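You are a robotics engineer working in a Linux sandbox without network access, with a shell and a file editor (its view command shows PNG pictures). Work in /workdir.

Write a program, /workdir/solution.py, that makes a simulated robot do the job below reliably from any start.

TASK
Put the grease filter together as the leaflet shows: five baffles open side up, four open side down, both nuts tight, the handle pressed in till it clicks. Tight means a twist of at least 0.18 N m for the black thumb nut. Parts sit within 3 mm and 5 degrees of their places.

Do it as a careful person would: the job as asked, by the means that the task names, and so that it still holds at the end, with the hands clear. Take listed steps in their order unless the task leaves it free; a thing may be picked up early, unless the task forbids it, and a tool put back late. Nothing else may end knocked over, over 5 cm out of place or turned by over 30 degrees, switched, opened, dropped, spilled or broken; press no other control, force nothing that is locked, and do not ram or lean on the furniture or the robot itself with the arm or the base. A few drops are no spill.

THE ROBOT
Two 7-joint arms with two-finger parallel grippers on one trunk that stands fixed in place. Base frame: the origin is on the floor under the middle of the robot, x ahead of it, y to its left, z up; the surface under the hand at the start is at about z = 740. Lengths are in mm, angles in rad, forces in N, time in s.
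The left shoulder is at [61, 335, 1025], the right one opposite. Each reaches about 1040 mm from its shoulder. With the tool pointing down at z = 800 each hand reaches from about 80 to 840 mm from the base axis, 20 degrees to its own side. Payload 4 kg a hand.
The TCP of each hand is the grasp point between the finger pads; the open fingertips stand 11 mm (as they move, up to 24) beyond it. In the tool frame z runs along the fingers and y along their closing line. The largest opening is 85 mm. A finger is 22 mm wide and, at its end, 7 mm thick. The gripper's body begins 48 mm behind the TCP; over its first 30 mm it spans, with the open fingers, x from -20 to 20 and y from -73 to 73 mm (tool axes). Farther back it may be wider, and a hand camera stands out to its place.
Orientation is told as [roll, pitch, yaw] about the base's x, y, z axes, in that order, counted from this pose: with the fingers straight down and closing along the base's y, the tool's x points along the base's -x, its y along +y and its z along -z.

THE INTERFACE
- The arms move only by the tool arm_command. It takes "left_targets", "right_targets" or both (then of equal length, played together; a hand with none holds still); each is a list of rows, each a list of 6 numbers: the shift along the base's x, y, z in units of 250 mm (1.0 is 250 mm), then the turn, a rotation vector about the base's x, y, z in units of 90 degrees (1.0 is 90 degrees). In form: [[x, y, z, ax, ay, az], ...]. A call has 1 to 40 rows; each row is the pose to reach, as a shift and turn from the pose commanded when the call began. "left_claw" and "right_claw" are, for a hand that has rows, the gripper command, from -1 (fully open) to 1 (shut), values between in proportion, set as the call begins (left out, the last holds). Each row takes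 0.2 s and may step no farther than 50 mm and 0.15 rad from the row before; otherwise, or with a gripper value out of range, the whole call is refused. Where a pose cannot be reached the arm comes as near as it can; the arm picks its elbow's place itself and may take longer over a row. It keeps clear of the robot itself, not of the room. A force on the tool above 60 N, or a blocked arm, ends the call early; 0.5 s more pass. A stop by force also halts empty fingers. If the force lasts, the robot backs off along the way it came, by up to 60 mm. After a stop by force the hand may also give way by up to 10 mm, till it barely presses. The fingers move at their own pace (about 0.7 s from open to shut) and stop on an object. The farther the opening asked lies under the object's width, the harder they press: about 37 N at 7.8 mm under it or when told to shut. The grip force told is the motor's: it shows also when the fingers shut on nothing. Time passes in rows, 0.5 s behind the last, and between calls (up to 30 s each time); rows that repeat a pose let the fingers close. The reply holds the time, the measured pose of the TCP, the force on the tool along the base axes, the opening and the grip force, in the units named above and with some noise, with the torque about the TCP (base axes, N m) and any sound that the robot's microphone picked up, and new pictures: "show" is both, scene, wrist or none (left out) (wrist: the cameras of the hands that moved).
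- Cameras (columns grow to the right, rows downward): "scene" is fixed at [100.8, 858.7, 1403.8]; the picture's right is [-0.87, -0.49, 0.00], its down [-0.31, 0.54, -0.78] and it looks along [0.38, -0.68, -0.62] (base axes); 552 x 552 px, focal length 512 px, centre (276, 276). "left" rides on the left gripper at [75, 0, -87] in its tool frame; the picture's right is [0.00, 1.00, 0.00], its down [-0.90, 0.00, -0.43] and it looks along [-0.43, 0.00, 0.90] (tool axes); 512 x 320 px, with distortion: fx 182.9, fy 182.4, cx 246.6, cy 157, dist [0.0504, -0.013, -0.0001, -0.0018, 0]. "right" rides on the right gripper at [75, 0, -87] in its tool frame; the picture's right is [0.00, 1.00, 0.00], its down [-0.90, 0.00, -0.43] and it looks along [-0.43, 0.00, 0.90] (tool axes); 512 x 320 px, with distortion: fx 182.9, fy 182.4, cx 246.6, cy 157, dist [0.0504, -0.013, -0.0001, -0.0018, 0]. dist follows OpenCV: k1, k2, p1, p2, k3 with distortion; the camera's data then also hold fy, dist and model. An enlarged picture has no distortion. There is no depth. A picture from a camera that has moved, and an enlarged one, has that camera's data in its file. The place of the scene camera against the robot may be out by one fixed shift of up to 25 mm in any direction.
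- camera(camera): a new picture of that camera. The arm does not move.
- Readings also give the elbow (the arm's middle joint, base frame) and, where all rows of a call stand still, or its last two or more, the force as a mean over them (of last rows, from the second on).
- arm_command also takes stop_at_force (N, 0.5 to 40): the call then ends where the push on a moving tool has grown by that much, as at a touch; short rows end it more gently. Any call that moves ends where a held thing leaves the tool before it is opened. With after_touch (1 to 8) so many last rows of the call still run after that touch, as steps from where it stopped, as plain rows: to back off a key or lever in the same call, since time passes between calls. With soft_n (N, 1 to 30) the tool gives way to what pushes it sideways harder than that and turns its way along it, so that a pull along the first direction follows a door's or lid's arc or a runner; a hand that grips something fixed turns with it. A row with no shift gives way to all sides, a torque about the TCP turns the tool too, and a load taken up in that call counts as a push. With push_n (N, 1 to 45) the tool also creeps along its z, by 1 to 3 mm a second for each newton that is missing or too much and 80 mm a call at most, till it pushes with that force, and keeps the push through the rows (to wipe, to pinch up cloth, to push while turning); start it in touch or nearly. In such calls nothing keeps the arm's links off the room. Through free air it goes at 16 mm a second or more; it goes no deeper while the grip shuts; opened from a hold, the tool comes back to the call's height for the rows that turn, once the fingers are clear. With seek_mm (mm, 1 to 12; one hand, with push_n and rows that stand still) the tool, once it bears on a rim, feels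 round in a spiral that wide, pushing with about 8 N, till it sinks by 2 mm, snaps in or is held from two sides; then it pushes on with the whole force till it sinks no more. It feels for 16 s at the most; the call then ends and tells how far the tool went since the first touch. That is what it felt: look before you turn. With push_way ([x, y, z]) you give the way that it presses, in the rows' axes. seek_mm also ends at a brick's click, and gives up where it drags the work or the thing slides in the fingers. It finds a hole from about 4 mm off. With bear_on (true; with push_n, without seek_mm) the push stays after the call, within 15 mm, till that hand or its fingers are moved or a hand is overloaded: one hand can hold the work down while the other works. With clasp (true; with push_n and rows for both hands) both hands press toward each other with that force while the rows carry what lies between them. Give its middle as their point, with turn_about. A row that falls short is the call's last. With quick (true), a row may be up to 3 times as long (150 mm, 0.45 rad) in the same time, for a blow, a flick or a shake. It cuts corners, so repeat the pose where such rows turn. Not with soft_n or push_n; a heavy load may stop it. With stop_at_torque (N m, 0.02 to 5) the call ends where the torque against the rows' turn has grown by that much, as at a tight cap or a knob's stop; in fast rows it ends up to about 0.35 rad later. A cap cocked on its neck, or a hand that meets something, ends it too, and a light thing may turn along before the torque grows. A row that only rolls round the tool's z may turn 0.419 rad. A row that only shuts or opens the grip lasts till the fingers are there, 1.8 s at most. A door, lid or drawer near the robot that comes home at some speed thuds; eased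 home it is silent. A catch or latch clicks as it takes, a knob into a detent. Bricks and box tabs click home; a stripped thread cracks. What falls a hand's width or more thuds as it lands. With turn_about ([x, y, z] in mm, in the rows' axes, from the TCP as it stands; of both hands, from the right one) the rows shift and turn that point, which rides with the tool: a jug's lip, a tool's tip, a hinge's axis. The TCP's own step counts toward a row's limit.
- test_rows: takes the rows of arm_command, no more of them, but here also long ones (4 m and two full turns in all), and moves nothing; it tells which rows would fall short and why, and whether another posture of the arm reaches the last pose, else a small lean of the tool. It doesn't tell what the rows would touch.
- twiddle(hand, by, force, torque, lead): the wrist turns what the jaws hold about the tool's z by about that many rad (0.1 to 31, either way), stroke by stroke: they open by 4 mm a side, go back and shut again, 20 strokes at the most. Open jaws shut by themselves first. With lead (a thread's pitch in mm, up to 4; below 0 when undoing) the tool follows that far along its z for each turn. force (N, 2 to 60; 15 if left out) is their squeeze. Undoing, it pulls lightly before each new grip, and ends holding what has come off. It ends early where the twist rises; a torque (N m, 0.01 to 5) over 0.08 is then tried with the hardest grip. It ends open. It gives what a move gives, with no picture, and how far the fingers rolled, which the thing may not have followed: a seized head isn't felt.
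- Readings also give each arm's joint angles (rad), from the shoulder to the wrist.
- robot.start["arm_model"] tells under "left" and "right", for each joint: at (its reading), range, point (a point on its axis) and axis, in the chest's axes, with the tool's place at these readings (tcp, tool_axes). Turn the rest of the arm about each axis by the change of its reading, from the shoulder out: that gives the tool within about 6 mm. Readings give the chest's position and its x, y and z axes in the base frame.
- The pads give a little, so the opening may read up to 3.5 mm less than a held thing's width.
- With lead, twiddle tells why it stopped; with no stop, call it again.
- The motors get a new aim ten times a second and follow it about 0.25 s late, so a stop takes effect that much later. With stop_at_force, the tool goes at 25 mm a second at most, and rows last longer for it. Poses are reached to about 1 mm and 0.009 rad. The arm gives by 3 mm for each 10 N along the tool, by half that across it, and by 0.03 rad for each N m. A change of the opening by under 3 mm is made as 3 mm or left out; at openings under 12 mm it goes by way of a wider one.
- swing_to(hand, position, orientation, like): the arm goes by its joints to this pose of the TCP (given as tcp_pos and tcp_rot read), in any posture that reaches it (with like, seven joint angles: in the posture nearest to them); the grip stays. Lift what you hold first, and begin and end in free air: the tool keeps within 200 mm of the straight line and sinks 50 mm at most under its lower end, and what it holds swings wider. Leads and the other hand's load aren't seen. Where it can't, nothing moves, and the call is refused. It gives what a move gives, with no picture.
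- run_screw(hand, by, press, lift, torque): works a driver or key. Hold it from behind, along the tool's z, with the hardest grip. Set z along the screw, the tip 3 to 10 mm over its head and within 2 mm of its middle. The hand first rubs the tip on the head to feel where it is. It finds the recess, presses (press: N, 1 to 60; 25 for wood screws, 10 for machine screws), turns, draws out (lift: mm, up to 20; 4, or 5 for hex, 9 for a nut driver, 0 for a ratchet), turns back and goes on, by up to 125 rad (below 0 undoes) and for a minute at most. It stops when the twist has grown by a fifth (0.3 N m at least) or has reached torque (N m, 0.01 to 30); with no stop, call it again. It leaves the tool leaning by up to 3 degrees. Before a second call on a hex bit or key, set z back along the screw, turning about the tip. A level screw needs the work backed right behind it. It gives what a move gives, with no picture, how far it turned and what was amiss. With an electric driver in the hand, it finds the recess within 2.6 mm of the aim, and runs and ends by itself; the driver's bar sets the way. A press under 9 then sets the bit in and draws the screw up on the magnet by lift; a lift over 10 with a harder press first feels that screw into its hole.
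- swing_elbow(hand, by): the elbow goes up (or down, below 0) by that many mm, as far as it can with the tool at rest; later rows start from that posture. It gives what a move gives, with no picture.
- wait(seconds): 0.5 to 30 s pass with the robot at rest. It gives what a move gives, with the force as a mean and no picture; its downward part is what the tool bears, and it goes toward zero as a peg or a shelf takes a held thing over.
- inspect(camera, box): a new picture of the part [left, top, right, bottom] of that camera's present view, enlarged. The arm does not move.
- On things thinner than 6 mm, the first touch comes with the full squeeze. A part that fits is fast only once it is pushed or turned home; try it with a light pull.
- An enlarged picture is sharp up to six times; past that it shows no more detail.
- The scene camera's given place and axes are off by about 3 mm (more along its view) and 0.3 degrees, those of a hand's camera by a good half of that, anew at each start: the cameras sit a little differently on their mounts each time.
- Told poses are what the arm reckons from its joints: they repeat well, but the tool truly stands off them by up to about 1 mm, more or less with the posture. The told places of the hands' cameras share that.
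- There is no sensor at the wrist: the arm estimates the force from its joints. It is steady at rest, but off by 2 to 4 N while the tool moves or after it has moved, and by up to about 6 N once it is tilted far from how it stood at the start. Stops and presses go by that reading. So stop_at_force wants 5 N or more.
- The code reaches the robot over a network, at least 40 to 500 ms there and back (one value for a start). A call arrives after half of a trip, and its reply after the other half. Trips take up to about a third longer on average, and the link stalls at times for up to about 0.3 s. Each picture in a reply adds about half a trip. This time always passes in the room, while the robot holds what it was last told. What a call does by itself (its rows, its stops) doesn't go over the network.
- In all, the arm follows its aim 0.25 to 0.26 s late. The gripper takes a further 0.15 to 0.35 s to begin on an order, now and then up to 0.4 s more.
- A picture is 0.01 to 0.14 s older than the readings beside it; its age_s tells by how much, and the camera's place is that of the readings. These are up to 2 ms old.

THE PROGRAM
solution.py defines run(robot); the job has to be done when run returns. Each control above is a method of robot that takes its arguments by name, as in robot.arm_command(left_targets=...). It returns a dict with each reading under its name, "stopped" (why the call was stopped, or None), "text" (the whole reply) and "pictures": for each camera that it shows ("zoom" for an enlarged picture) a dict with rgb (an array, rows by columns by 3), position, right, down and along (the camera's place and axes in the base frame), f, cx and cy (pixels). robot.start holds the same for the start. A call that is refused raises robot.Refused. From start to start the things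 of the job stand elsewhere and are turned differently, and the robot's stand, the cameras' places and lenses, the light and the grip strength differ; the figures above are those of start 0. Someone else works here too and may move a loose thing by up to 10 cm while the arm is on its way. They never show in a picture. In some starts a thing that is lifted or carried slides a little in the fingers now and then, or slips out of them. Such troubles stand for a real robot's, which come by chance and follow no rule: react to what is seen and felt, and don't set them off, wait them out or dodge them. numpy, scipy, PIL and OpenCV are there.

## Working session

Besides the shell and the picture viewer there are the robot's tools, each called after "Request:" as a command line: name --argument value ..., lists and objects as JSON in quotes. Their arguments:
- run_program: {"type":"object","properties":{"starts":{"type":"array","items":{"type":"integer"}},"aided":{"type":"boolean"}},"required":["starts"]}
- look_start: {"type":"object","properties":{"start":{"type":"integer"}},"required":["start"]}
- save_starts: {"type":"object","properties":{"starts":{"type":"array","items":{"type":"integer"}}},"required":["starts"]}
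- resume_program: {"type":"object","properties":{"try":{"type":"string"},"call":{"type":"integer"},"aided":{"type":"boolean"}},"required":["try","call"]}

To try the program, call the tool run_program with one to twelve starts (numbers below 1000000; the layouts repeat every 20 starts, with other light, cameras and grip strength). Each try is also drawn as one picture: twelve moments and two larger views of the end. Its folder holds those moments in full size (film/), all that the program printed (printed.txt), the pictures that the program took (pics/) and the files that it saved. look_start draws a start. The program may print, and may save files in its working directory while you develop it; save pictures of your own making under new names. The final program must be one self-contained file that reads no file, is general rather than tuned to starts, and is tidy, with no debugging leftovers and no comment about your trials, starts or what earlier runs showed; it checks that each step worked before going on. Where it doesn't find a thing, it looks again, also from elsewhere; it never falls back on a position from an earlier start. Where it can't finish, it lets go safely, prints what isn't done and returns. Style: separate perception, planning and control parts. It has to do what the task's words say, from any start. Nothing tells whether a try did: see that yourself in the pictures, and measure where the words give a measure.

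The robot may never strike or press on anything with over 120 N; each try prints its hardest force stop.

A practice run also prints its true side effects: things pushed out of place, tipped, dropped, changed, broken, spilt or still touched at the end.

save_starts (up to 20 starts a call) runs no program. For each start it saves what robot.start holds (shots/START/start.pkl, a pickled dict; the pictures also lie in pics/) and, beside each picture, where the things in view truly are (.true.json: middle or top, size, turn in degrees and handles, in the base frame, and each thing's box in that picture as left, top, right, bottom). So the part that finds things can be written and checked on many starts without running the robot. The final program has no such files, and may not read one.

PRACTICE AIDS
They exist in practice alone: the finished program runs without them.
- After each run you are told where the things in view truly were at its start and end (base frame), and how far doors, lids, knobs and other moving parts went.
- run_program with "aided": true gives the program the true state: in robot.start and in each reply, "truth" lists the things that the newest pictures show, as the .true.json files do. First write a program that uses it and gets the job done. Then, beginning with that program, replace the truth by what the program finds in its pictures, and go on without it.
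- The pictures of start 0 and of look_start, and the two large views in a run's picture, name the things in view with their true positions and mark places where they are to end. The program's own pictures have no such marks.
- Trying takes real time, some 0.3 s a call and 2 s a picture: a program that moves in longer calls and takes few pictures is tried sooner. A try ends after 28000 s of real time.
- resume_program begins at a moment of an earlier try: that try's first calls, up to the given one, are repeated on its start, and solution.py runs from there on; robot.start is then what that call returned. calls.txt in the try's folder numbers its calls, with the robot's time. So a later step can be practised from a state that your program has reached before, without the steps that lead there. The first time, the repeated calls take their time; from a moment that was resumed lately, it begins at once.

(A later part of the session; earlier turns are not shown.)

View /workdir/v/m0.png

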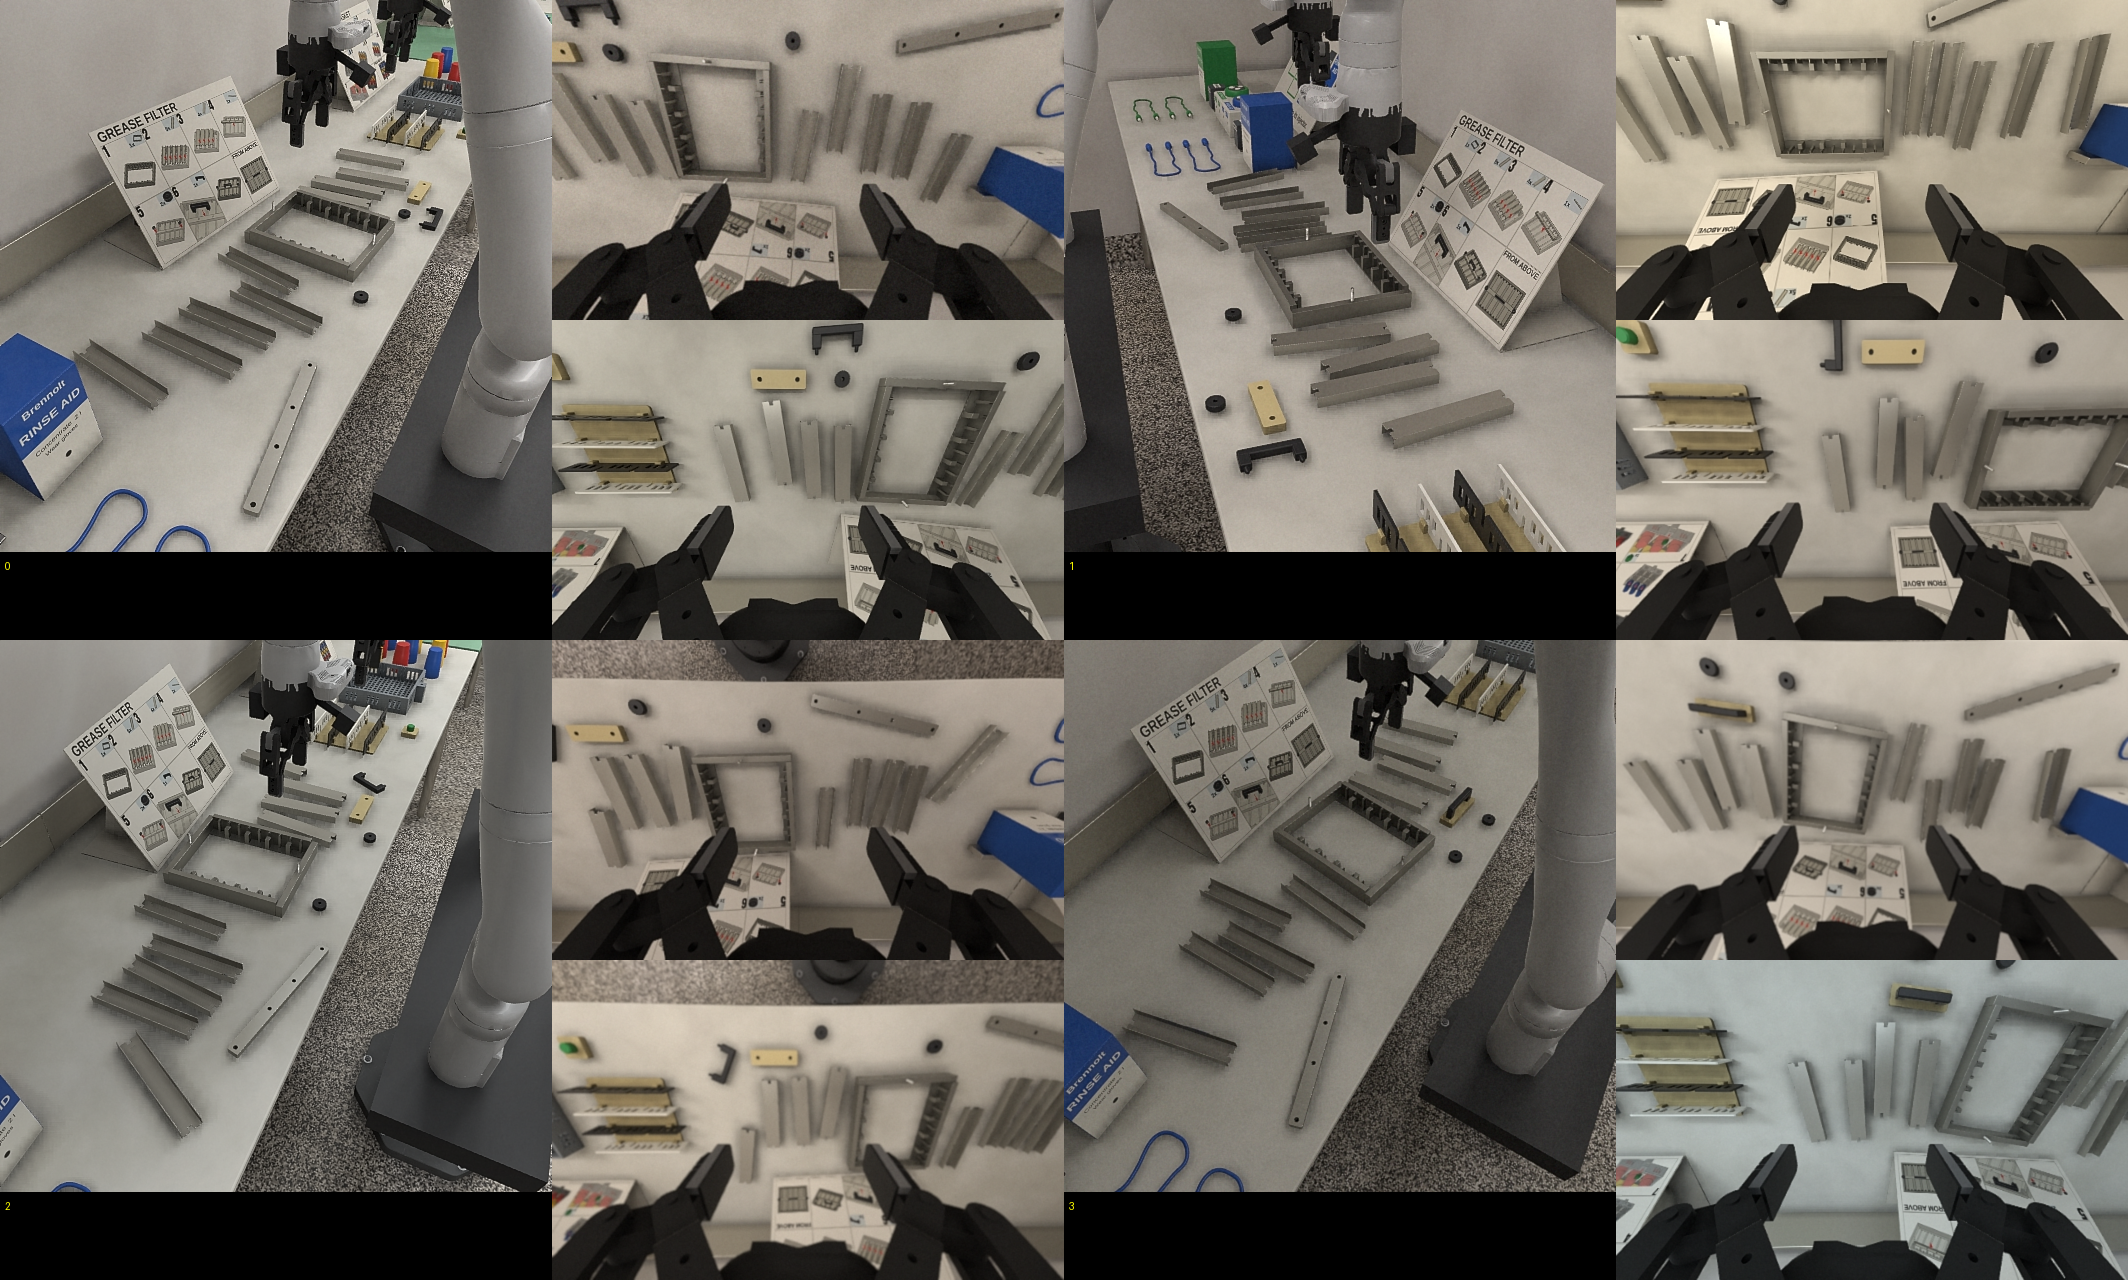

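```bash
cd /workdir; mkdir -p dev; cat > dev/base.py <<'EOF'
import numpy as np, cv2, pickle, json
from scipy.spatial.transform import Rotation as Rot
R0=np.diag([-1.,1.,-1.])
def rpy2R(r): return Rot.from_euler('xyz',r).as_matrix()@R0
class Bot:
    def __init__(s,robot):
        s.r=robot; s.last=robot.start; s.n=0
    def pose(s,h): return np.array(s.last[h+'_tcp_pos'],float), rpy2R(s.last[h+'_tcp_rot'])
    def move(s,h,pos=None,rpy=None,R=None,claw=None,step=45,hold=1,**kw):
        p,Rc=s.pose(h)
        pos=p if pos is None else np.array(pos,float)
        if rpy is not None: R=rpy2R(rpy)
        if R is None: R=Rc
        d=pos-p; rv=Rot.from_matrix(R@Rc.T).as_rotvec()
        n=int(max(1,np.ceil(np.linalg.norm(d)/step),np.ceil(np.linalg.norm(rv)/0.14)))
        rows=[list(d*k/n/250)+list(rv*k/n/(np.pi/2)) for k in range(1,n+1)]
        rows+= [rows[-1]]*hold
        a={h+'_targets':[[float(x) for x in r] for r in rows]}
        if claw is not None: a[h+'_claw']=claw
        s.last=s.r.arm_command(**a,**kw)
        return s.last
    def save(s,name,rep):
        pickle.dump(rep,open(name+'.pkl','wb'))
    def cam(s,h,name):
        r=s.r.camera(camera=h); s.save(name,r); return r
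    def zoom(s,h,box,name):
        r=s.r.inspect(camera=h,box=[int(b) for b in box]); s.save(name,r); return r
def proj(c,P):
    P=np.atleast_2d(P)-c['position']; z=P@c['along']; x=P@c['right']/z; y=P@c['down']/z
    if 'dist' in c:
        k1,k2,p1,p2,k3=c['dist']; r2=x*x+y*y; g=1+k1*r2+k2*r2*r2
        x,y=x*g+2*p1*x*y+p2*(r2+2*x*x), y*g+p1*(r2+2*y*y)+2*p2*x*y
    return np.c_[c['f']*x+c['cx'],c.get('fy',c['f'])*y+c['cy']]
EOF
cat dev/base.py > solution.py; cat >> solution.py <<'EOF'
def run(robot):
    b=Bot(robot)
    print(robot.start.get('truth'))
    def look(h,P,name,half,yaw=0,dz=110,pitch=0.0,back=0):
        R=rpy2R([0,pitch,yaw])
        P=np.array(P,float)
        cam=P+np.array([-back,0,dz])
        tcp=cam-R@np.array([75,0,-87.])
        b.move(h,tcp,R=R); b.move(h,tcp,R=R)
        r=b.cam(h,name)
        u,v=proj(r['pictures'][h],P)[0]
        r=b.zoom(h,[max(0,u-half),max(0,v-half*.7),min(512,u+half),min(320,v+half*.7)],name+'_z')
        print(name,r['text'][-300:], {k:(v if k!='rgb' else v.shape) for k,v in r['pictures']['zoom'].items()})
    # start 8
    look('left',[546,78,768],'frame',160,dz=220,back=30)
    look('left',[546-95,78,768],'frame_side',110,dz=170,back=-60,pitch=0.5)
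    look('left',[566,270,749],'baffle_up',130,dz=190,back=30)
    look('left',[392,389,746],'bar',160,dz=190,back=30)
    look('left',[357,142,746],'nut',40,dz=160,back=30)
    look('left',[362,2,746],'handle',70,dz=160,back=30)
    b.move('left',[400,200,1000],rpy=[0,0,0])
    look('left',[800,203,880],'leaflet',170,dz=150,back=300,pitch=-0.9)
    b.move('left',[400,300,1000],rpy=[0,0,0])
    look('right',[514,-109,749],'baffle_dn',130,dz=190,back=30)
    look('right',[400,-250,749],'block',80,dz=160,back=30)
EOF
```

```text
(no output)
```

Request:
run_program --starts '[8]' --aided true

```text
start 8: the program ran to its end; ended at 35 s after 38 calls; force stops 0; side effects: none; picture: runs/003_start8/film.png
truly, at the start (base frame, mm): filter frame middle [546.0, 78.0, 768.0], turned -84.0 degrees; steel baffle middle [566.0, 270.0, 749.0], turned -86.0 degrees; steel baffle middle [565.0, 330.0, 749.0], turned -90.0 degrees; steel baffle middle [558.0, 389.0, 749.0], turned -93.0 degrees; steel baffle middle [580.0, 454.0, 749.0], turned -89.0 degrees; steel baffle middle [592.0, 614.0, 749.0], turned 72.0 degrees; steel baffle middle [514.0, -109.0, 749.0], turned -89.0 degrees; steel baffle middle [595.0, -163.0, 749.0], turned -90.0 degrees; steel baffle middle [617.0, -245.0, 749.0], turned -89.0 degrees; steel baffle middle [534.0, -361.0, 749.0], turned -90.0 degrees; clamp bar middle [392.0, 389.0, 746.0], turned -78.0 degrees; black thumb nut middle [357.0, 142.0, 747.0], turned -143.0 degrees; black thumb nut middle [351.0, -151.0, 747.0], turned -164.0 degrees; black filter handle middle [362.0, 2.0, 747.0], turned -145.0 degrees; handle block middle [400.0, -250.0, 747.0], turned -90.0 degrees; leaflet middle [814.0, 203.0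, 873.0], turned -88.0 degrees
truly, at the end (base frame, mm): filter frame middle [546.0, 78.0, 768.0], turned -84.0 degrees; steel baffle middle [566.0, 270.0, 749.0], turned -86.0 degrees; steel baffle middle [565.0, 330.0, 749.0], turned -90.0 degrees; steel baffle middle [558.0, 389.0, 749.0], turned -93.0 degrees; steel baffle middle [580.0, 454.0, 749.0], turned -89.0 degrees; steel baffle middle [592.0, 614.0, 749.0], turned 72.0 degrees; steel baffle middle [514.0, -109.0, 749.0], turned -89.0 degrees; steel baffle middle [595.0, -163.0, 749.0], turned -90.0 degrees; steel baffle middle [617.0, -245.0, 749.0], turned -89.0 degrees; steel baffle middle [534.0, -361.0, 749.0], turned -90.0 degrees; clamp bar middle [392.0, 389.0, 746.0], turned -78.0 degrees; black thumb nut middle [357.0, 142.0, 747.0], turned -143.0 degrees; black thumb nut middle [351.0, -151.0, 747.0], turned -164.0 degrees; black filter handle middle [362.0, 2.0, 747.0], turned -145.0 degrees; handle block middle [400.0, -250.0, 747.0], turned -90.0 degrees; long black divider middle [472.0, -600.0, 768.0], turned -90.0 degrees
, 3)}
frame_side 2.11 times; it has an f, cx and cy of its own {'position': array([511.7,  76.8, 938.9]), 'right': array([-2.5e-03,  1.0e+00,  9.0e-04]), 'down': array([ 0.9986,  0.0025, -0.0522]), 'along': array([-5.220e-02,  8.000e-04, -9.986e-01]), 'f': 386.4, 'cx': 254.4, 'cy': 273.4, 'age_s': 0.028, 'rgb': (320, 512, 3)}
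baffle_up 1.79 times; it has an f, cx and cy of its own {'position': array([535.5, 269. , 939.9]), 'right': array([-0.0036,  1.    , -0.0014]), 'down': array([0.8988, 0.0038, 0.4382]), 'along': array([ 4.382e-01,  4.000e-04, -8.988e-01]), 'f': 327.6, 'cx': 254.5, 'cy': 257.2, 'age_s': 0.028, 'rgb': (320, 512, 3)}
bar 1.53 times; it has an f, cx and cy of its own {'position': array([361.9, 388.3, 937.2]), 'right': array([-0.0028,  1.    , -0.003 ]), 'down': array([0.9016, 0.0037, 0.4325]), 'along': array([ 0.4325, -0.0014, -0.9016]), 'f': 279.0, 'cx': 254.3, 'cy': 233.2, 'age_s': 0.052, 'rgb': (320, 512, 3)}
nut 5.76 times; it has an f, cx and cy of its own {'position': array([327.1, 141.2, 907. ]), 'right': array([0.0018, 1.    , 0.003 ]), 'down': array([ 0.9022, -0.0029,  0.4313]), 'along': array([ 0.4313,  0.0019, -0.9022]), 'f': 1054.4, 'cx': 253.3, 'cy': 446.8, 'age_s': 0.036, 'rgb': (320, 512, 3)}
handle 3.30 times; it has an f, cx and cy of its own {'position': array([332.5,   1.1, 907.4]), 'right': array([1.e-04, 1.e+00, 4.e-04]), 'down': array([ 9.020e-01, -3.000e-04,  4.318e-01]), 'along': array([ 4.318e-01,  3.000e-04, -9.020e-01]), 'f': 603.8, 'cx': 254.1, 'cy': 323.1, 'age_s': 0.033, 'rgb': (320, 512, 3)}
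leaflet 1.42 times; it has an f, cx and cy of its own {'position': array([ 499.7,  202.2, 1031.3]), 'right': array([2.5e-03, 1.0e+00, 6.0e-04]), 'down': array([ 0.2214, -0.0012,  0.9752]), 'along': array([ 0.9752, -0.0023, -0.2214]), 'f': 259.4, 'cx': 254.3, 'cy': 216.9, 'age_s': 0.027, 'rgb': (320, 512, 3)}
baffle_dn 1.79 times; it has an f, cx and cy of its own {'position': array([ 482.3, -109.4,  938.6]), 'right': array([0.0021, 1.    , 0.0025]), 'down': array([ 0.9018, -0.003 ,  0.4323]), 'along': array([ 0.4323,  0.0014, -0.9018]), 'f': 327.3, 'cx': 256.1, 'cy': 251.8, 'age_s': 0.04, 'rgb': (320, 512, 3)}
block 2.89 times; it has an f, cx and cy of its own {'position': array([ 369. , -249.6,  908.9]), 'right': array([ 0.0021,  1.    , -0.0034]), 'down': array([ 9.034e-01, -4.000e-04,  4.286e-01]), 'along': array([ 0.4286, -0.004 , -0.9035]), 'f': 528.3, 'cx': 257.1, 'cy': 296.8, 'age_s': 0.033, 'rgb': (320, 512, 3)}
```

```bash
cd /workdir; ls runs/003_start8 runs/003_start8/pics | head -80; python3 -c "
import pickle
from PIL import Image
names=['leaflet','frame','frame_side','baffle_up','baffle_dn','bar','nut','handle','block']
M=Image.new('RGB',(512*3,320*3))
for i,n in enumerate(names):
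    r=pickle.load(open(f'runs/003_start8/{n}_z.pkl','rb'))
    M.paste(Image.fromarray(r['pictures']['zoom']['rgb']),((i%3)*512,(i//3)*320))
M.save('v/a.png')
print(r['text'])
"
```

```text
runs/003_start8:
baffle_dn.pkl
baffle_dn_z.pkl
baffle_up.pkl
baffle_up_z.pkl
bar.pkl
bar_z.pkl
block.pkl
block_z.pkl
calls.txt
film
film.png
frame.pkl
frame_side.pkl
frame_side_z.pkl
frame_z.pkl
handle.pkl
handle_z.pkl
leaflet.pkl
leaflet_z.pkl
nut.pkl
nut_z.pkl
pics
printed.txt
solution.py

runs/003_start8/pics:
000_left.json
000_left.png
000_right.json
000_right.png
000_scene.json
000_scene.png
003_left.json
003_left.png
004_zoom.json
004_zoom.png
008_left.json
008_left.png
009_zoom.json
009_zoom.png
012_left.json
012_left.png
013_zoom.json
013_zoom.png
017_left.json
017_left.png
018_zoom.json
018_zoom.png
021_left.json
021_left.png
022_zoom.json
022_zoom.png
026_left.json
026_left.png
027_zoom.json
027_zoom.png
032_left.json
032_left.png
033_zoom.json
033_zoom.png
038_right.json
038_right.png
039_zoom.json
039_zoom.png
042_right.json
042_right.png
043_zoom.json
043_zoom.png
2.89 times; it has an f, cx and cy of its own
```

View /workdir/v/a.png

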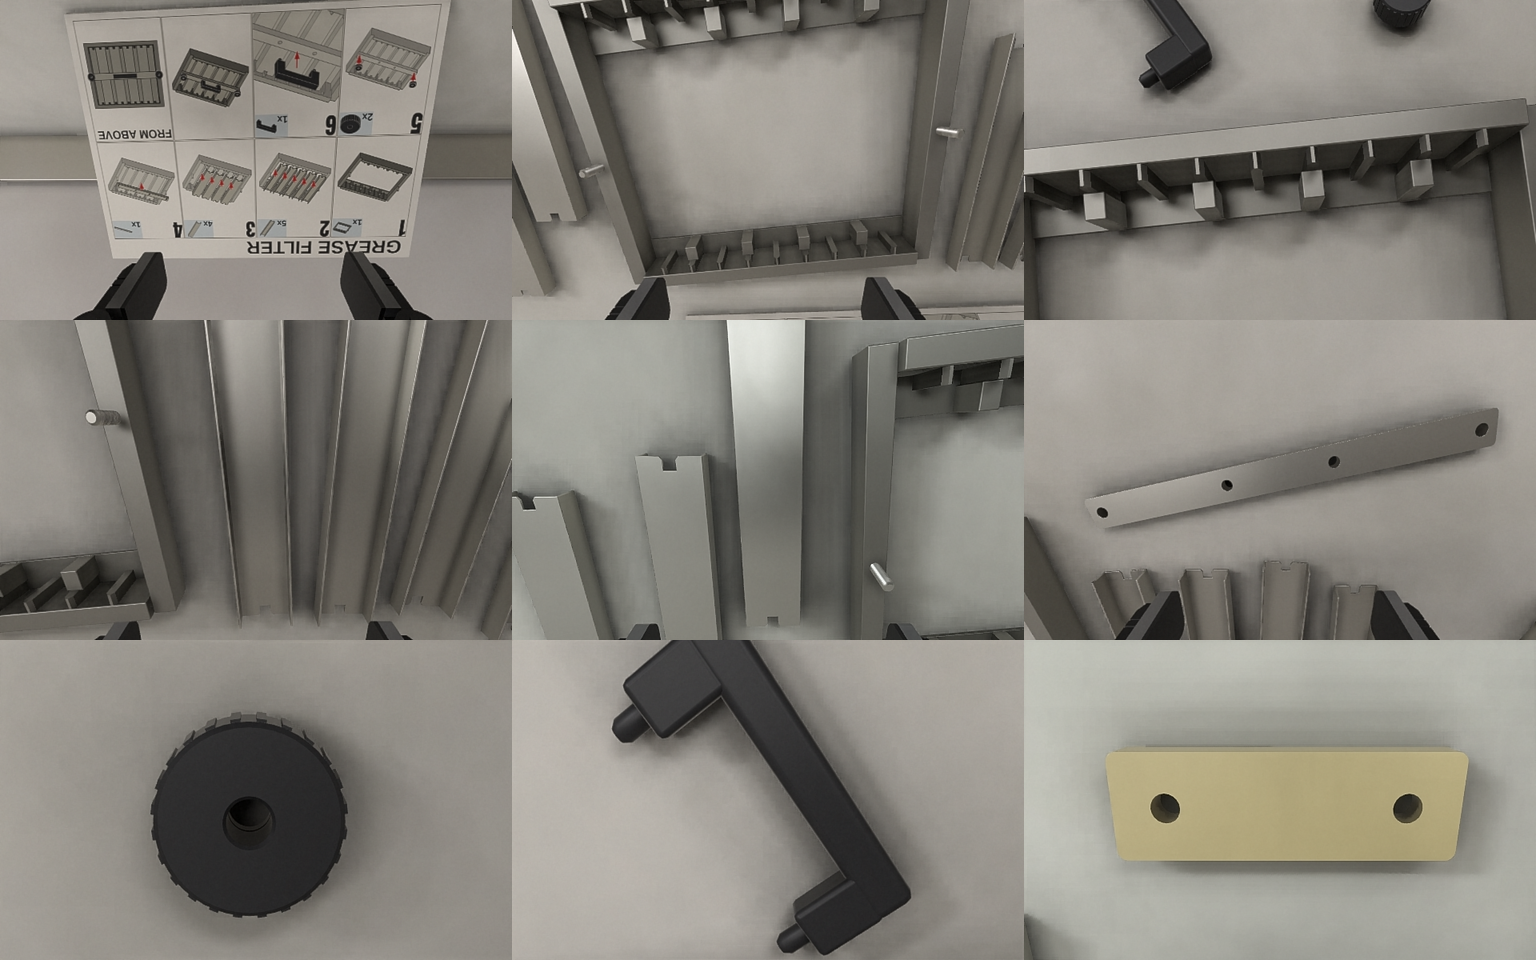

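```bash
cd /workdir; cat dev/base.py > solution.py; cat >> solution.py <<'EOF'
def run(robot):
    b=Bot(robot)
    def goto(h,cam,yaw=0,pitch=0.0,roll=0):
        R=Rot.from_euler('z',yaw).as_matrix()@rpy2R([roll,pitch,0])
        tcp=np.array(cam)-R@np.array([75,0,-87.])
        b.move(h,tcp,R=R); b.move(h,tcp,R=R)
    def zoomat(h,P,half,name):
        r=b.cam(h,name)
        u,v=proj(r['pictures'][h],np.array(P,float))[0]
        hv=half*320/512
        u=np.clip(u,half,512-half); v=np.clip(v,hv,320-hv)
        b.zoom(h,[u-half,v-hv,u+half,v+hv],name+'_z')
    goto('left',[500,203,1030],pitch=-0.9)
    b.cam('left','leaf')
    k=0
    for v in (60,135):
        for u in (135,195,255,315):
            b.zoom('left',[u-50,v-40,u+50+28,v+40],f'leaf{k}'); k+=1
    F=np.array([546,78,740.]); a=np.radians(-84)
    ex=np.array([np.cos(a),np.sin(a),0]); ey=np.array([-np.sin(a),np.cos(a),0]); ez=np.array([0,0,1.])
    W=lambda x,y,z: F+x*ex+y*ey+z*ez
    goto('left',[450,100,1000])
    # straight down views
    k=0
    for (x,y) in [(0,0),(70,-60),(-70,-60),(70,60),(-70,60)]:
        goto('left',W(x,y,190),yaw=a+np.pi/2,pitch=0.44)
        for (px,py) in ([(0,0)] if k==0 else [(x*1.25,np.sign(y)*90)]):
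            zoomat('left',W(px,py,20),230 if k==0 else 85,f'top{k}'); k+=1
    # oblique views of far ledge
    k=0
    for x in (-70,70):
        goto('left',W(x,-60,140),yaw=a+np.pi/2,pitch=-0.3)
        zoomat('left',W(x*1.2,90,20),75,f'obl{k}'); k+=1
    goto('left',W(0,-230,170),yaw=a+np.pi/2,pitch=-0.3)
    zoomat('left',W(-126,0,40),43,f'obl{k}'); k+=1
    zoomat('left',W(126,0,40),43,f'obl{k}'); k+=1
    zoomat('left',W(-110,-100,20),60,f'obl{k}'); k+=1
    goto('left',[350,142,1000])
    goto('left',[357-130,142,850],pitch=-0.5)
    zoomat('left',[357,142,747],43,'nut')
    goto('left',[350,142,1000])
    goto('left',[362,2,900],pitch=0.44)
    zoomat('left',[362,2,747],110,'handle')
    goto('left',[350,270,1000])
    goto('left',[566-95,270,900],pitch=0.44)
    zoomat('left',[566-95,270,747],43,'bend')
    goto('left',[566-95-130,270,850],pitch=-0.5)
    zoomat('left',[566-95,270,747],43,'bend2')
    goto('left',[350,270,1000])
    goto('left',[392,389,930],pitch=0.44,yaw=np.radians(12))
    zoomat('left',[392,389,747],170,'bar')
    goto('left',[350,400,1000])
    goto('right',[514-95,-109,900],pitch=0.44)
    zoomat('right',[514-95,-109,747],43,'bend3')
EOF
```

```text
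(no output)
```

Request:
run_program --starts '[8]' --aided true

```text
start 8: the program ran to its end; ended at 72 s after 83 calls; force stops 0; side effects: none; picture: runs/004_start8/film.png
truly, at the start (base frame, mm): filter frame middle [546.0, 78.0, 768.0], turned -84.0 degrees; steel baffle middle [566.0, 270.0, 749.0], turned -86.0 degrees; steel baffle middle [565.0, 330.0, 749.0], turned -90.0 degrees; steel baffle middle [558.0, 389.0, 749.0], turned -93.0 degrees; steel baffle middle [580.0, 454.0, 749.0], turned -89.0 degrees; steel baffle middle [592.0, 614.0, 749.0], turned 72.0 degrees; steel baffle middle [514.0, -109.0, 749.0], turned -89.0 degrees; steel baffle middle [595.0, -163.0, 749.0], turned -90.0 degrees; steel baffle middle [617.0, -245.0, 749.0], turned -89.0 degrees; steel baffle middle [534.0, -361.0, 749.0], turned -90.0 degrees; clamp bar middle [392.0, 389.0, 746.0], turned -78.0 degrees; black thumb nut middle [357.0, 142.0, 747.0], turned -143.0 degrees; black thumb nut middle [351.0, -151.0, 747.0], turned -164.0 degrees; black filter handle middle [362.0, 2.0, 747.0], turned -145.0 degrees; handle block middle [400.0, -250.0, 747.0], turned -90.0 degrees; leaflet middle [814.0, 203.0, 873.0], turned -88.0 degrees
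truly, at the end (base frame, mm): filter frame middle [546.0, 78.0, 768.0], turned -84.0 degrees; steel baffle middle [566.0, 270.0, 749.0], turned -86.0 degrees; steel baffle middle [565.0, 330.0, 749.0], turned -90.0 degrees; steel baffle middle [558.0, 389.0, 749.0], turned -93.0 degrees; steel baffle middle [580.0, 454.0, 749.0], turned -89.0 degrees; steel baffle middle [592.0, 614.0, 749.0], turned 72.0 degrees; steel baffle middle [514.0, -109.0, 749.0], turned -89.0 degrees; steel baffle middle [595.0, -163.0, 749.0], turned -90.0 degrees; steel baffle middle [617.0, -245.0, 749.0], turned -89.0 degrees; steel baffle middle [534.0, -361.0, 749.0], turned -90.0 degrees; clamp bar middle [392.0, 389.0, 746.0], turned -78.0 degrees; black thumb nut middle [357.0, 142.0, 747.0], turned -143.0 degrees; black thumb nut middle [351.0, -151.0, 747.0], turned -164.0 degrees; black filter handle middle [362.0, 2.0, 747.0], turned -145.0 degrees; handle block middle [400.0, -250.0, 747.0], turned -90.0 degrees; rinse aid box middle [644.0, 735.0, 825.0], turned -90.0 degrees
```

```bash
cd /workdir; cat > dev/mont.py <<'EOF'
import sys,pickle,numpy as np
from PIL import Image
def load(p):
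    if p.endswith('.png'): return Image.open(p).convert('RGB')
    r=pickle.load(open(p,'rb')); pics=r['pictures']
    return Image.fromarray(list(pics.values())[-1]['rgb'])
def mont(ims,cols,out,rot=False):
    w=max(i.size[0] for i in ims); h=max(i.size[1] for i in ims)
    M=Image.new('RGB',(w*cols,h*((len(ims)+cols-1)//cols)))
    for i,im in enumerate(ims): M.paste(im,((i%cols)*w,(i//cols)*h))
    if rot: M=M.rotate(180)
    M.save(out)
if __name__=='__main__':
    mont([load(p) for p in sys.argv[3:]],int(sys.argv[1]),sys.argv[2])
EOF
python3 -c "
import sys; sys.path.insert(0,'dev')
from mont import *
d='runs/004_start8/'
mont([load(d+f'leaf{k}.pkl').crop((60,0,420,320)) for k in range(8)],4,'v/a.png',rot=True)
mont([load(d+n+'_z.pkl') for n in ['top0','top1','top2','top3','top4','obl0','obl1','obl2','obl3','obl4','nut','handle','bend','bend2','bend3']],3,'v/b.png')
"
```

```text
(no output)
```

View /workdir/v/a.png

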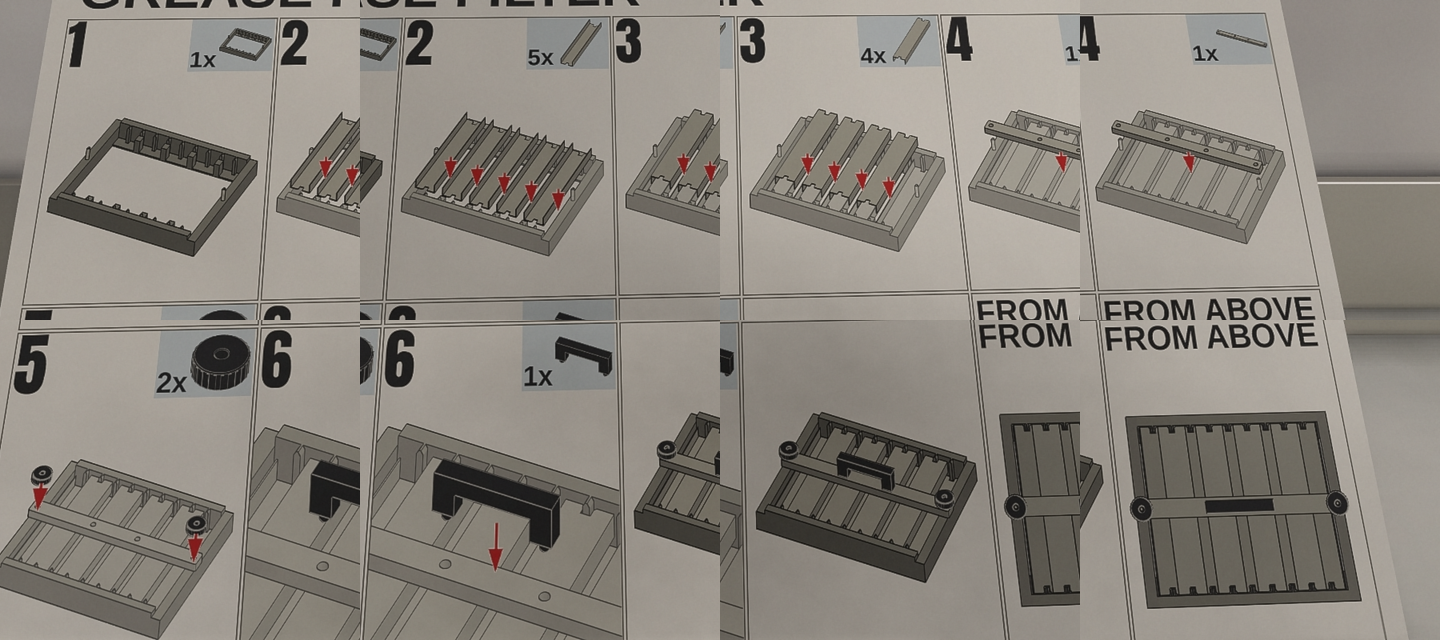

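View /workdir/v/b.png

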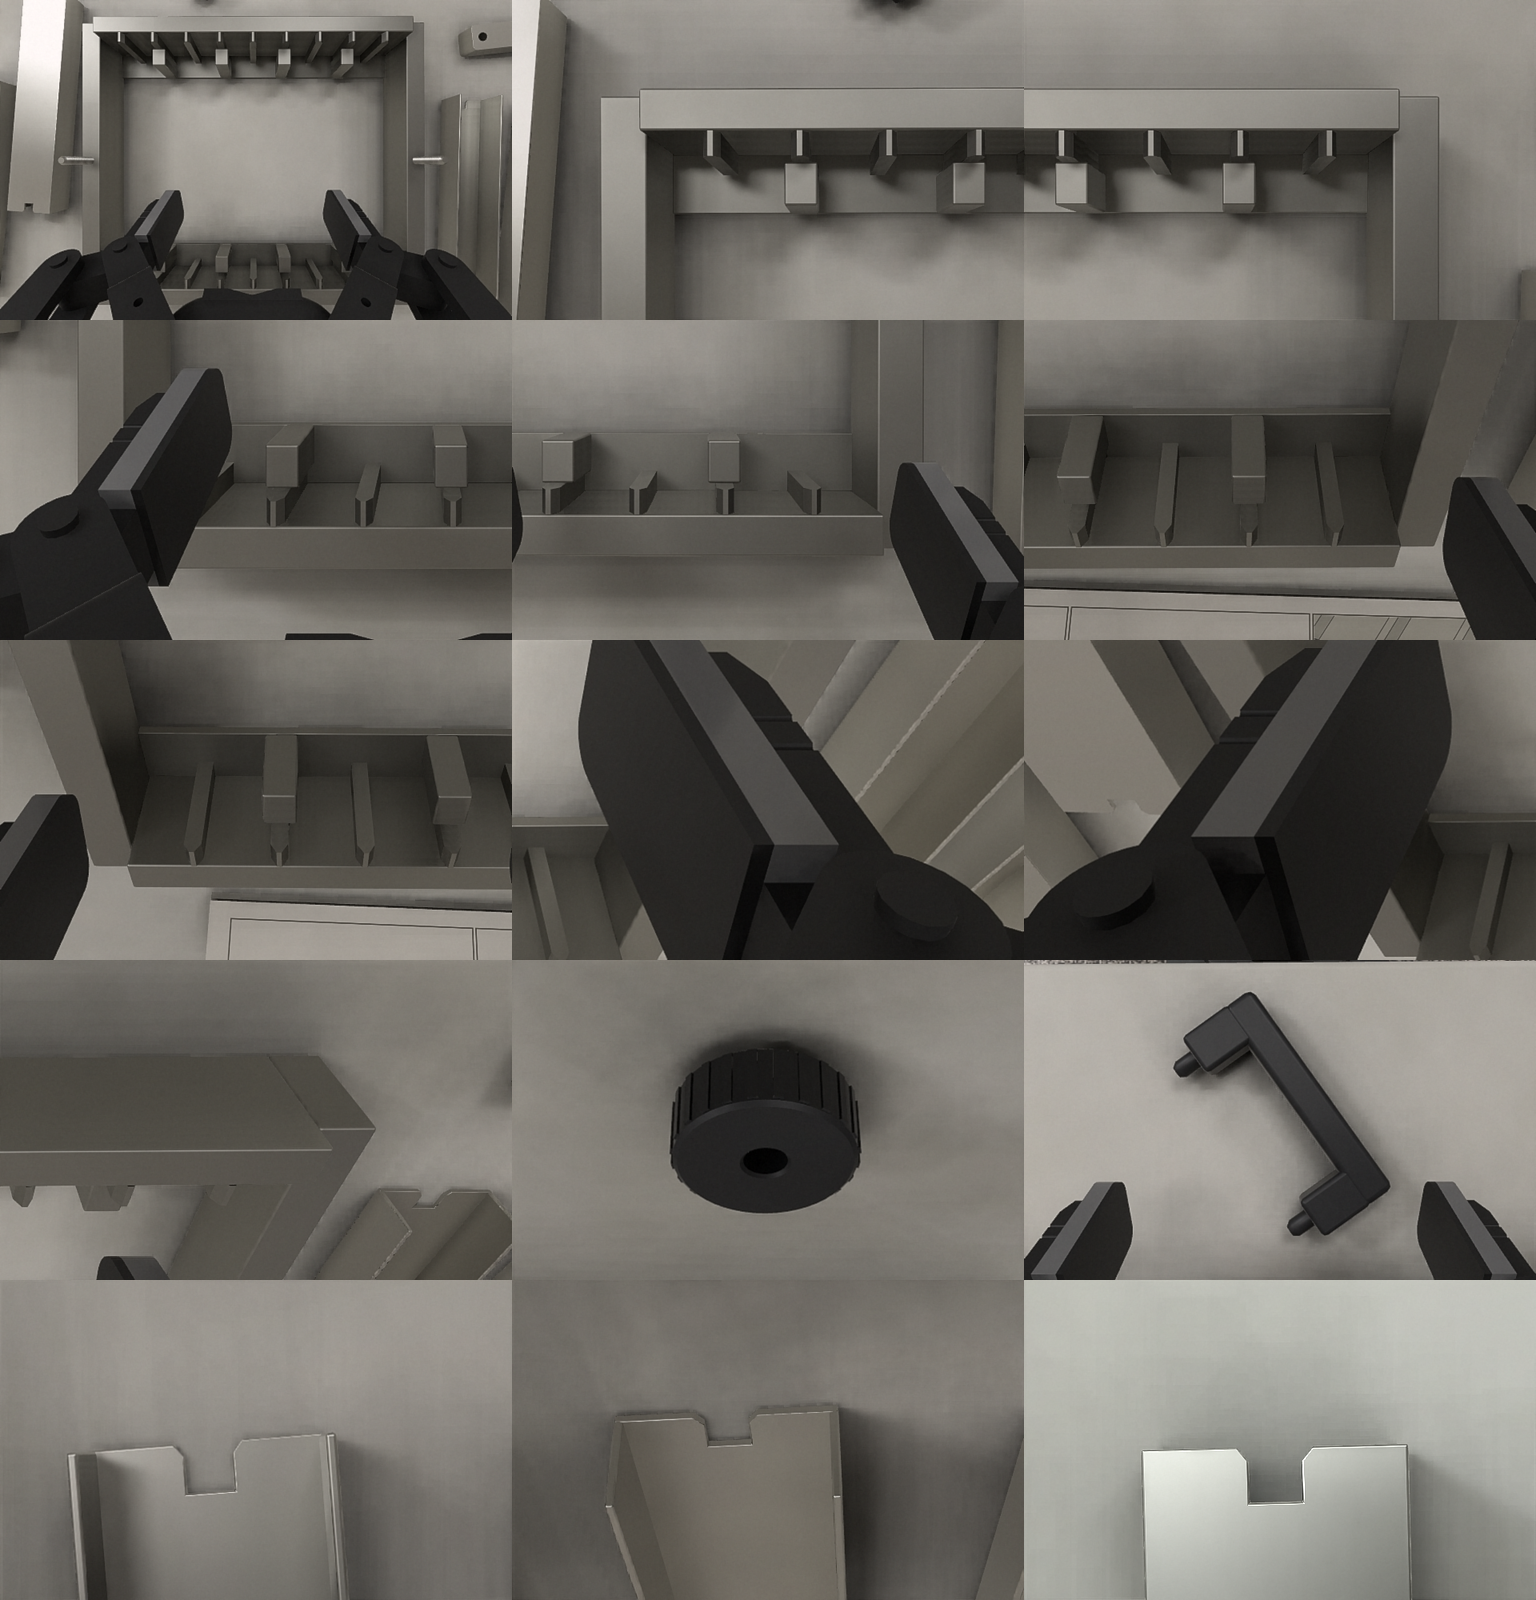

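```bash
cd /workdir; cat > dev/meas.py <<'EOF'
import sys; sys.path.insert(0,'/workdir/dev')
from base import *
np.set_printoptions(precision=2,suppress=True)
def L(n,d='runs/004_start8/'): return list(pickle.load(open('/workdir/'+d+n+'.pkl','rb'))['pictures'].values())[-1]
def ray(c,u,v):
    d=c['right']*(u-c['cx'])/c['f']+c['down']*(v-c['cy'])/c['f']+c['along']
    return np.array(c['position']),d/np.linalg.norm(d)
def tri(*obs):
    A=np.zeros((3,3));b=np.zeros(3)
    for c,u,v in obs:
        o,d=ray(c,u,v); M=np.eye(3)-np.outer(d,d); A+=M;b+=M@o
    return np.linalg.solve(A,b)
def atz(c,u,v,z):
    o,d=ray(c,u,v); return o+d*(z-o[2])/d[2]
def loc(P,F=(546,78,740),a=-84):
    return Rot.from_euler('z',-a,degrees=True).apply(P-np.array(F))
EOF
python3 -c "
from dev.meas import *
t0,t1,t2,t3,t4=[L(f'top{k}_z') for k in range(5)]
o0,o1,o4=L('obl0_z'),L('obl1_z'),L('obl4_z')
print('long wall outer corner',loc(tri((t0,93,17),(t1,128,89))),loc(tri((t0,413,16),(t2,375,90))))
print('long wall inner corner',loc(tri((t0,94,31),(t1,128,128))))
print('side outer corner',loc(tri((t0,82,23),(t1,89,97))),loc(tri((t0,423,23),(t2,415,97))))
print('post top', loc(tri((t0,152.5,50),(t1,272.5,163))), loc(tri((t0,165,64),(t1,305,204))))
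print('ledge',loc(tri((t0,124,79),(t1,163,213))),loc(tri((t0,124,65),(t1,163,168))))
print('rib top',loc(tri((t0,120,32),(t1,198,130))),loc(tri((t0,120,41),(t1,198,154))),loc(tri((t0,153,41),(t1,287,154))))
for z in (772,774,776,778,780):
  print(z,loc(atz(t1,128,89,z)),loc(atz(t1,128,128,z)),loc(atz(t1,89,97,z)),loc(atz(t1,134,135,z)))
b=L('bend_z');print('baffle', [loc(atz(b,u,v,z),(566,270,740),-86) for u,v,z in [(70,175,758),(75,175,758),(333,154,758),(173,166,741),(184,178,741),(186,215,741),(236,211,741),(234,174,741),(243,160,741)]])
b=L('bend3_z');print('baffle', [loc(atz(b,u,v,z),(514,-109,740),-89) for u,v,z in [(118,171,758),(383,165,758),(213,169,758),(223,180,758),(224,224,758),(280,223,758),(279,179,758),(289,167,758)]])
h=L('handle_z');print('handle',[loc(atz(h,u,v,z),(362,2,740),-145) for u,v,z in [(228,32,754),(365,228,754),(300,273,754),(278,242,754),(160,80,754),(181,111,754),(229,86,754),(311,215,754),(155,112,747),(268,271,747),(150,106,747),(158,116,747)]])
"
python3 dev/mont.py 2 v/a.png runs/004_start8/bar_z.pkl runs/004_start8/top0.pkl
```

```text
long wall outer corner [ 121.73 -107.36   34.19] [-118.05 -107.35   35.04]
long wall inner corner [121.62 -96.84  33.76]
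side outer corner [ 135.19 -107.     27.9 ] [-132.76 -107.97   26.22]
post top [ 81.98 -88.21  24.07] [ 71.93 -76.23  24.97]
ledge [122.02 -75.77  -3.4 ] [123.64 -91.29  -7.14]
rib top [101.98 -96.17  33.76] [101.99 -89.42  33.77] [ 76.95 -89.27  34.11]
772 [ 122.4  -108.09   32.  ] [122.44 -97.    32.  ] [ 133.53 -105.83   32.  ] [120.73 -95.01  32.  ]
774 [ 121.74 -107.47   34.  ] [121.78 -96.53  34.  ] [ 132.73 -105.24   34.  ] [120.09 -94.56  34.  ]
776 [ 121.08 -106.86   36.  ] [121.12 -96.05  36.  ] [ 131.93 -104.65   36.  ] [119.46 -94.11  36.  ]
778 [ 120.43 -106.24   38.  ] [120.46 -95.58  38.  ] [ 131.13 -104.07   38.  ] [118.82 -93.66  38.  ]
780 [ 119.77 -105.62   40.  ] [119.8 -95.1  40. ] [ 130.33 -103.48   40.  ] [118.18 -93.21  40.  ]
baffle [array([ 18.35, -94.96,  18.  ]), array([ 17.7 , -94.91,  18.  ]), array([-16.18, -95.33,  18.  ]), array([  6.12, -95.23,   1.  ]), array([  4.64, -93.37,   1.  ]), array([  4.72, -87.94,   1.  ]), array([ -2.63, -88.02,   1.  ]), array([ -2.71, -93.45,   1.  ]), array([ -4.16, -95.4 ,   1.  ])]
baffle [array([ 16.85, -94.24,  18.  ]), array([-17.89, -94.41,  18.  ]), array([  4.4 , -94.28,  18.  ]), array([  3.11, -92.82,  18.  ]), array([  3.09, -87.04,  18.  ]), array([ -4.26, -87.04,  18.  ]), array([ -4.23, -92.82,  18.  ]), array([ -5.57, -94.37,  18.  ])]
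handle [array([ 42.04, -17.95,  14.  ]), array([-40.81, -17.73,  14.  ]), array([-40.65,   9.68,  14.  ]), array([-27.45,   9.74,  14.  ]), array([42.04, 10.87, 14.  ]), array([29.07, 11.1 , 14.  ]), array([26.57, -7.49, 14.  ]), array([-26.36,  -5.02,  14.  ]), array([35.59, 19.53,  7.  ]), array([-35.3 ,  19.21,   7.  ]), array([38.41, 19.77,  7.  ]), array([33.77, 19.48,  7.  ])]
```

View /workdir/v/a.png

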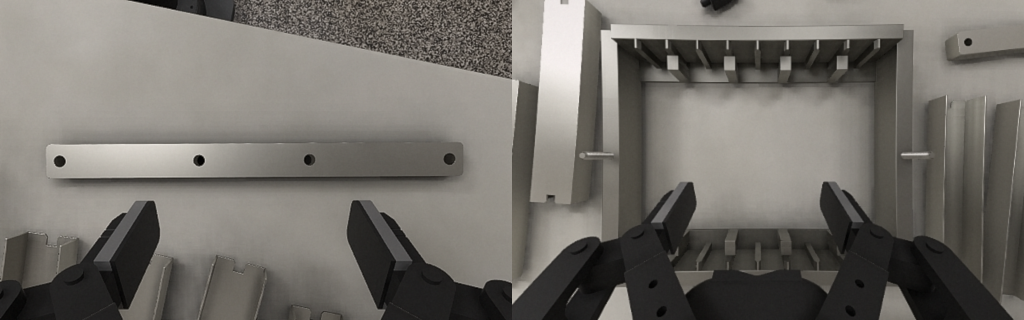

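```bash
cd /workdir; python3 -c "
from PIL import Image, ImageDraw
M=Image.new('RGB',(400*4,380*4))
for k,s in enumerate(range(4,20)):
    im=Image.open(f'shots/{s}/pics/000_scene.png').resize((400,400),Image.LANCZOS).crop((0,20,400,400))
    ImageDraw.Draw(im).text((5,5),str(s),fill=(255,0,0))
    M.paste(im,((k%4)*400,(k//4)*380))
M.save('v/a.png')
"
```

```text
(no output)
```

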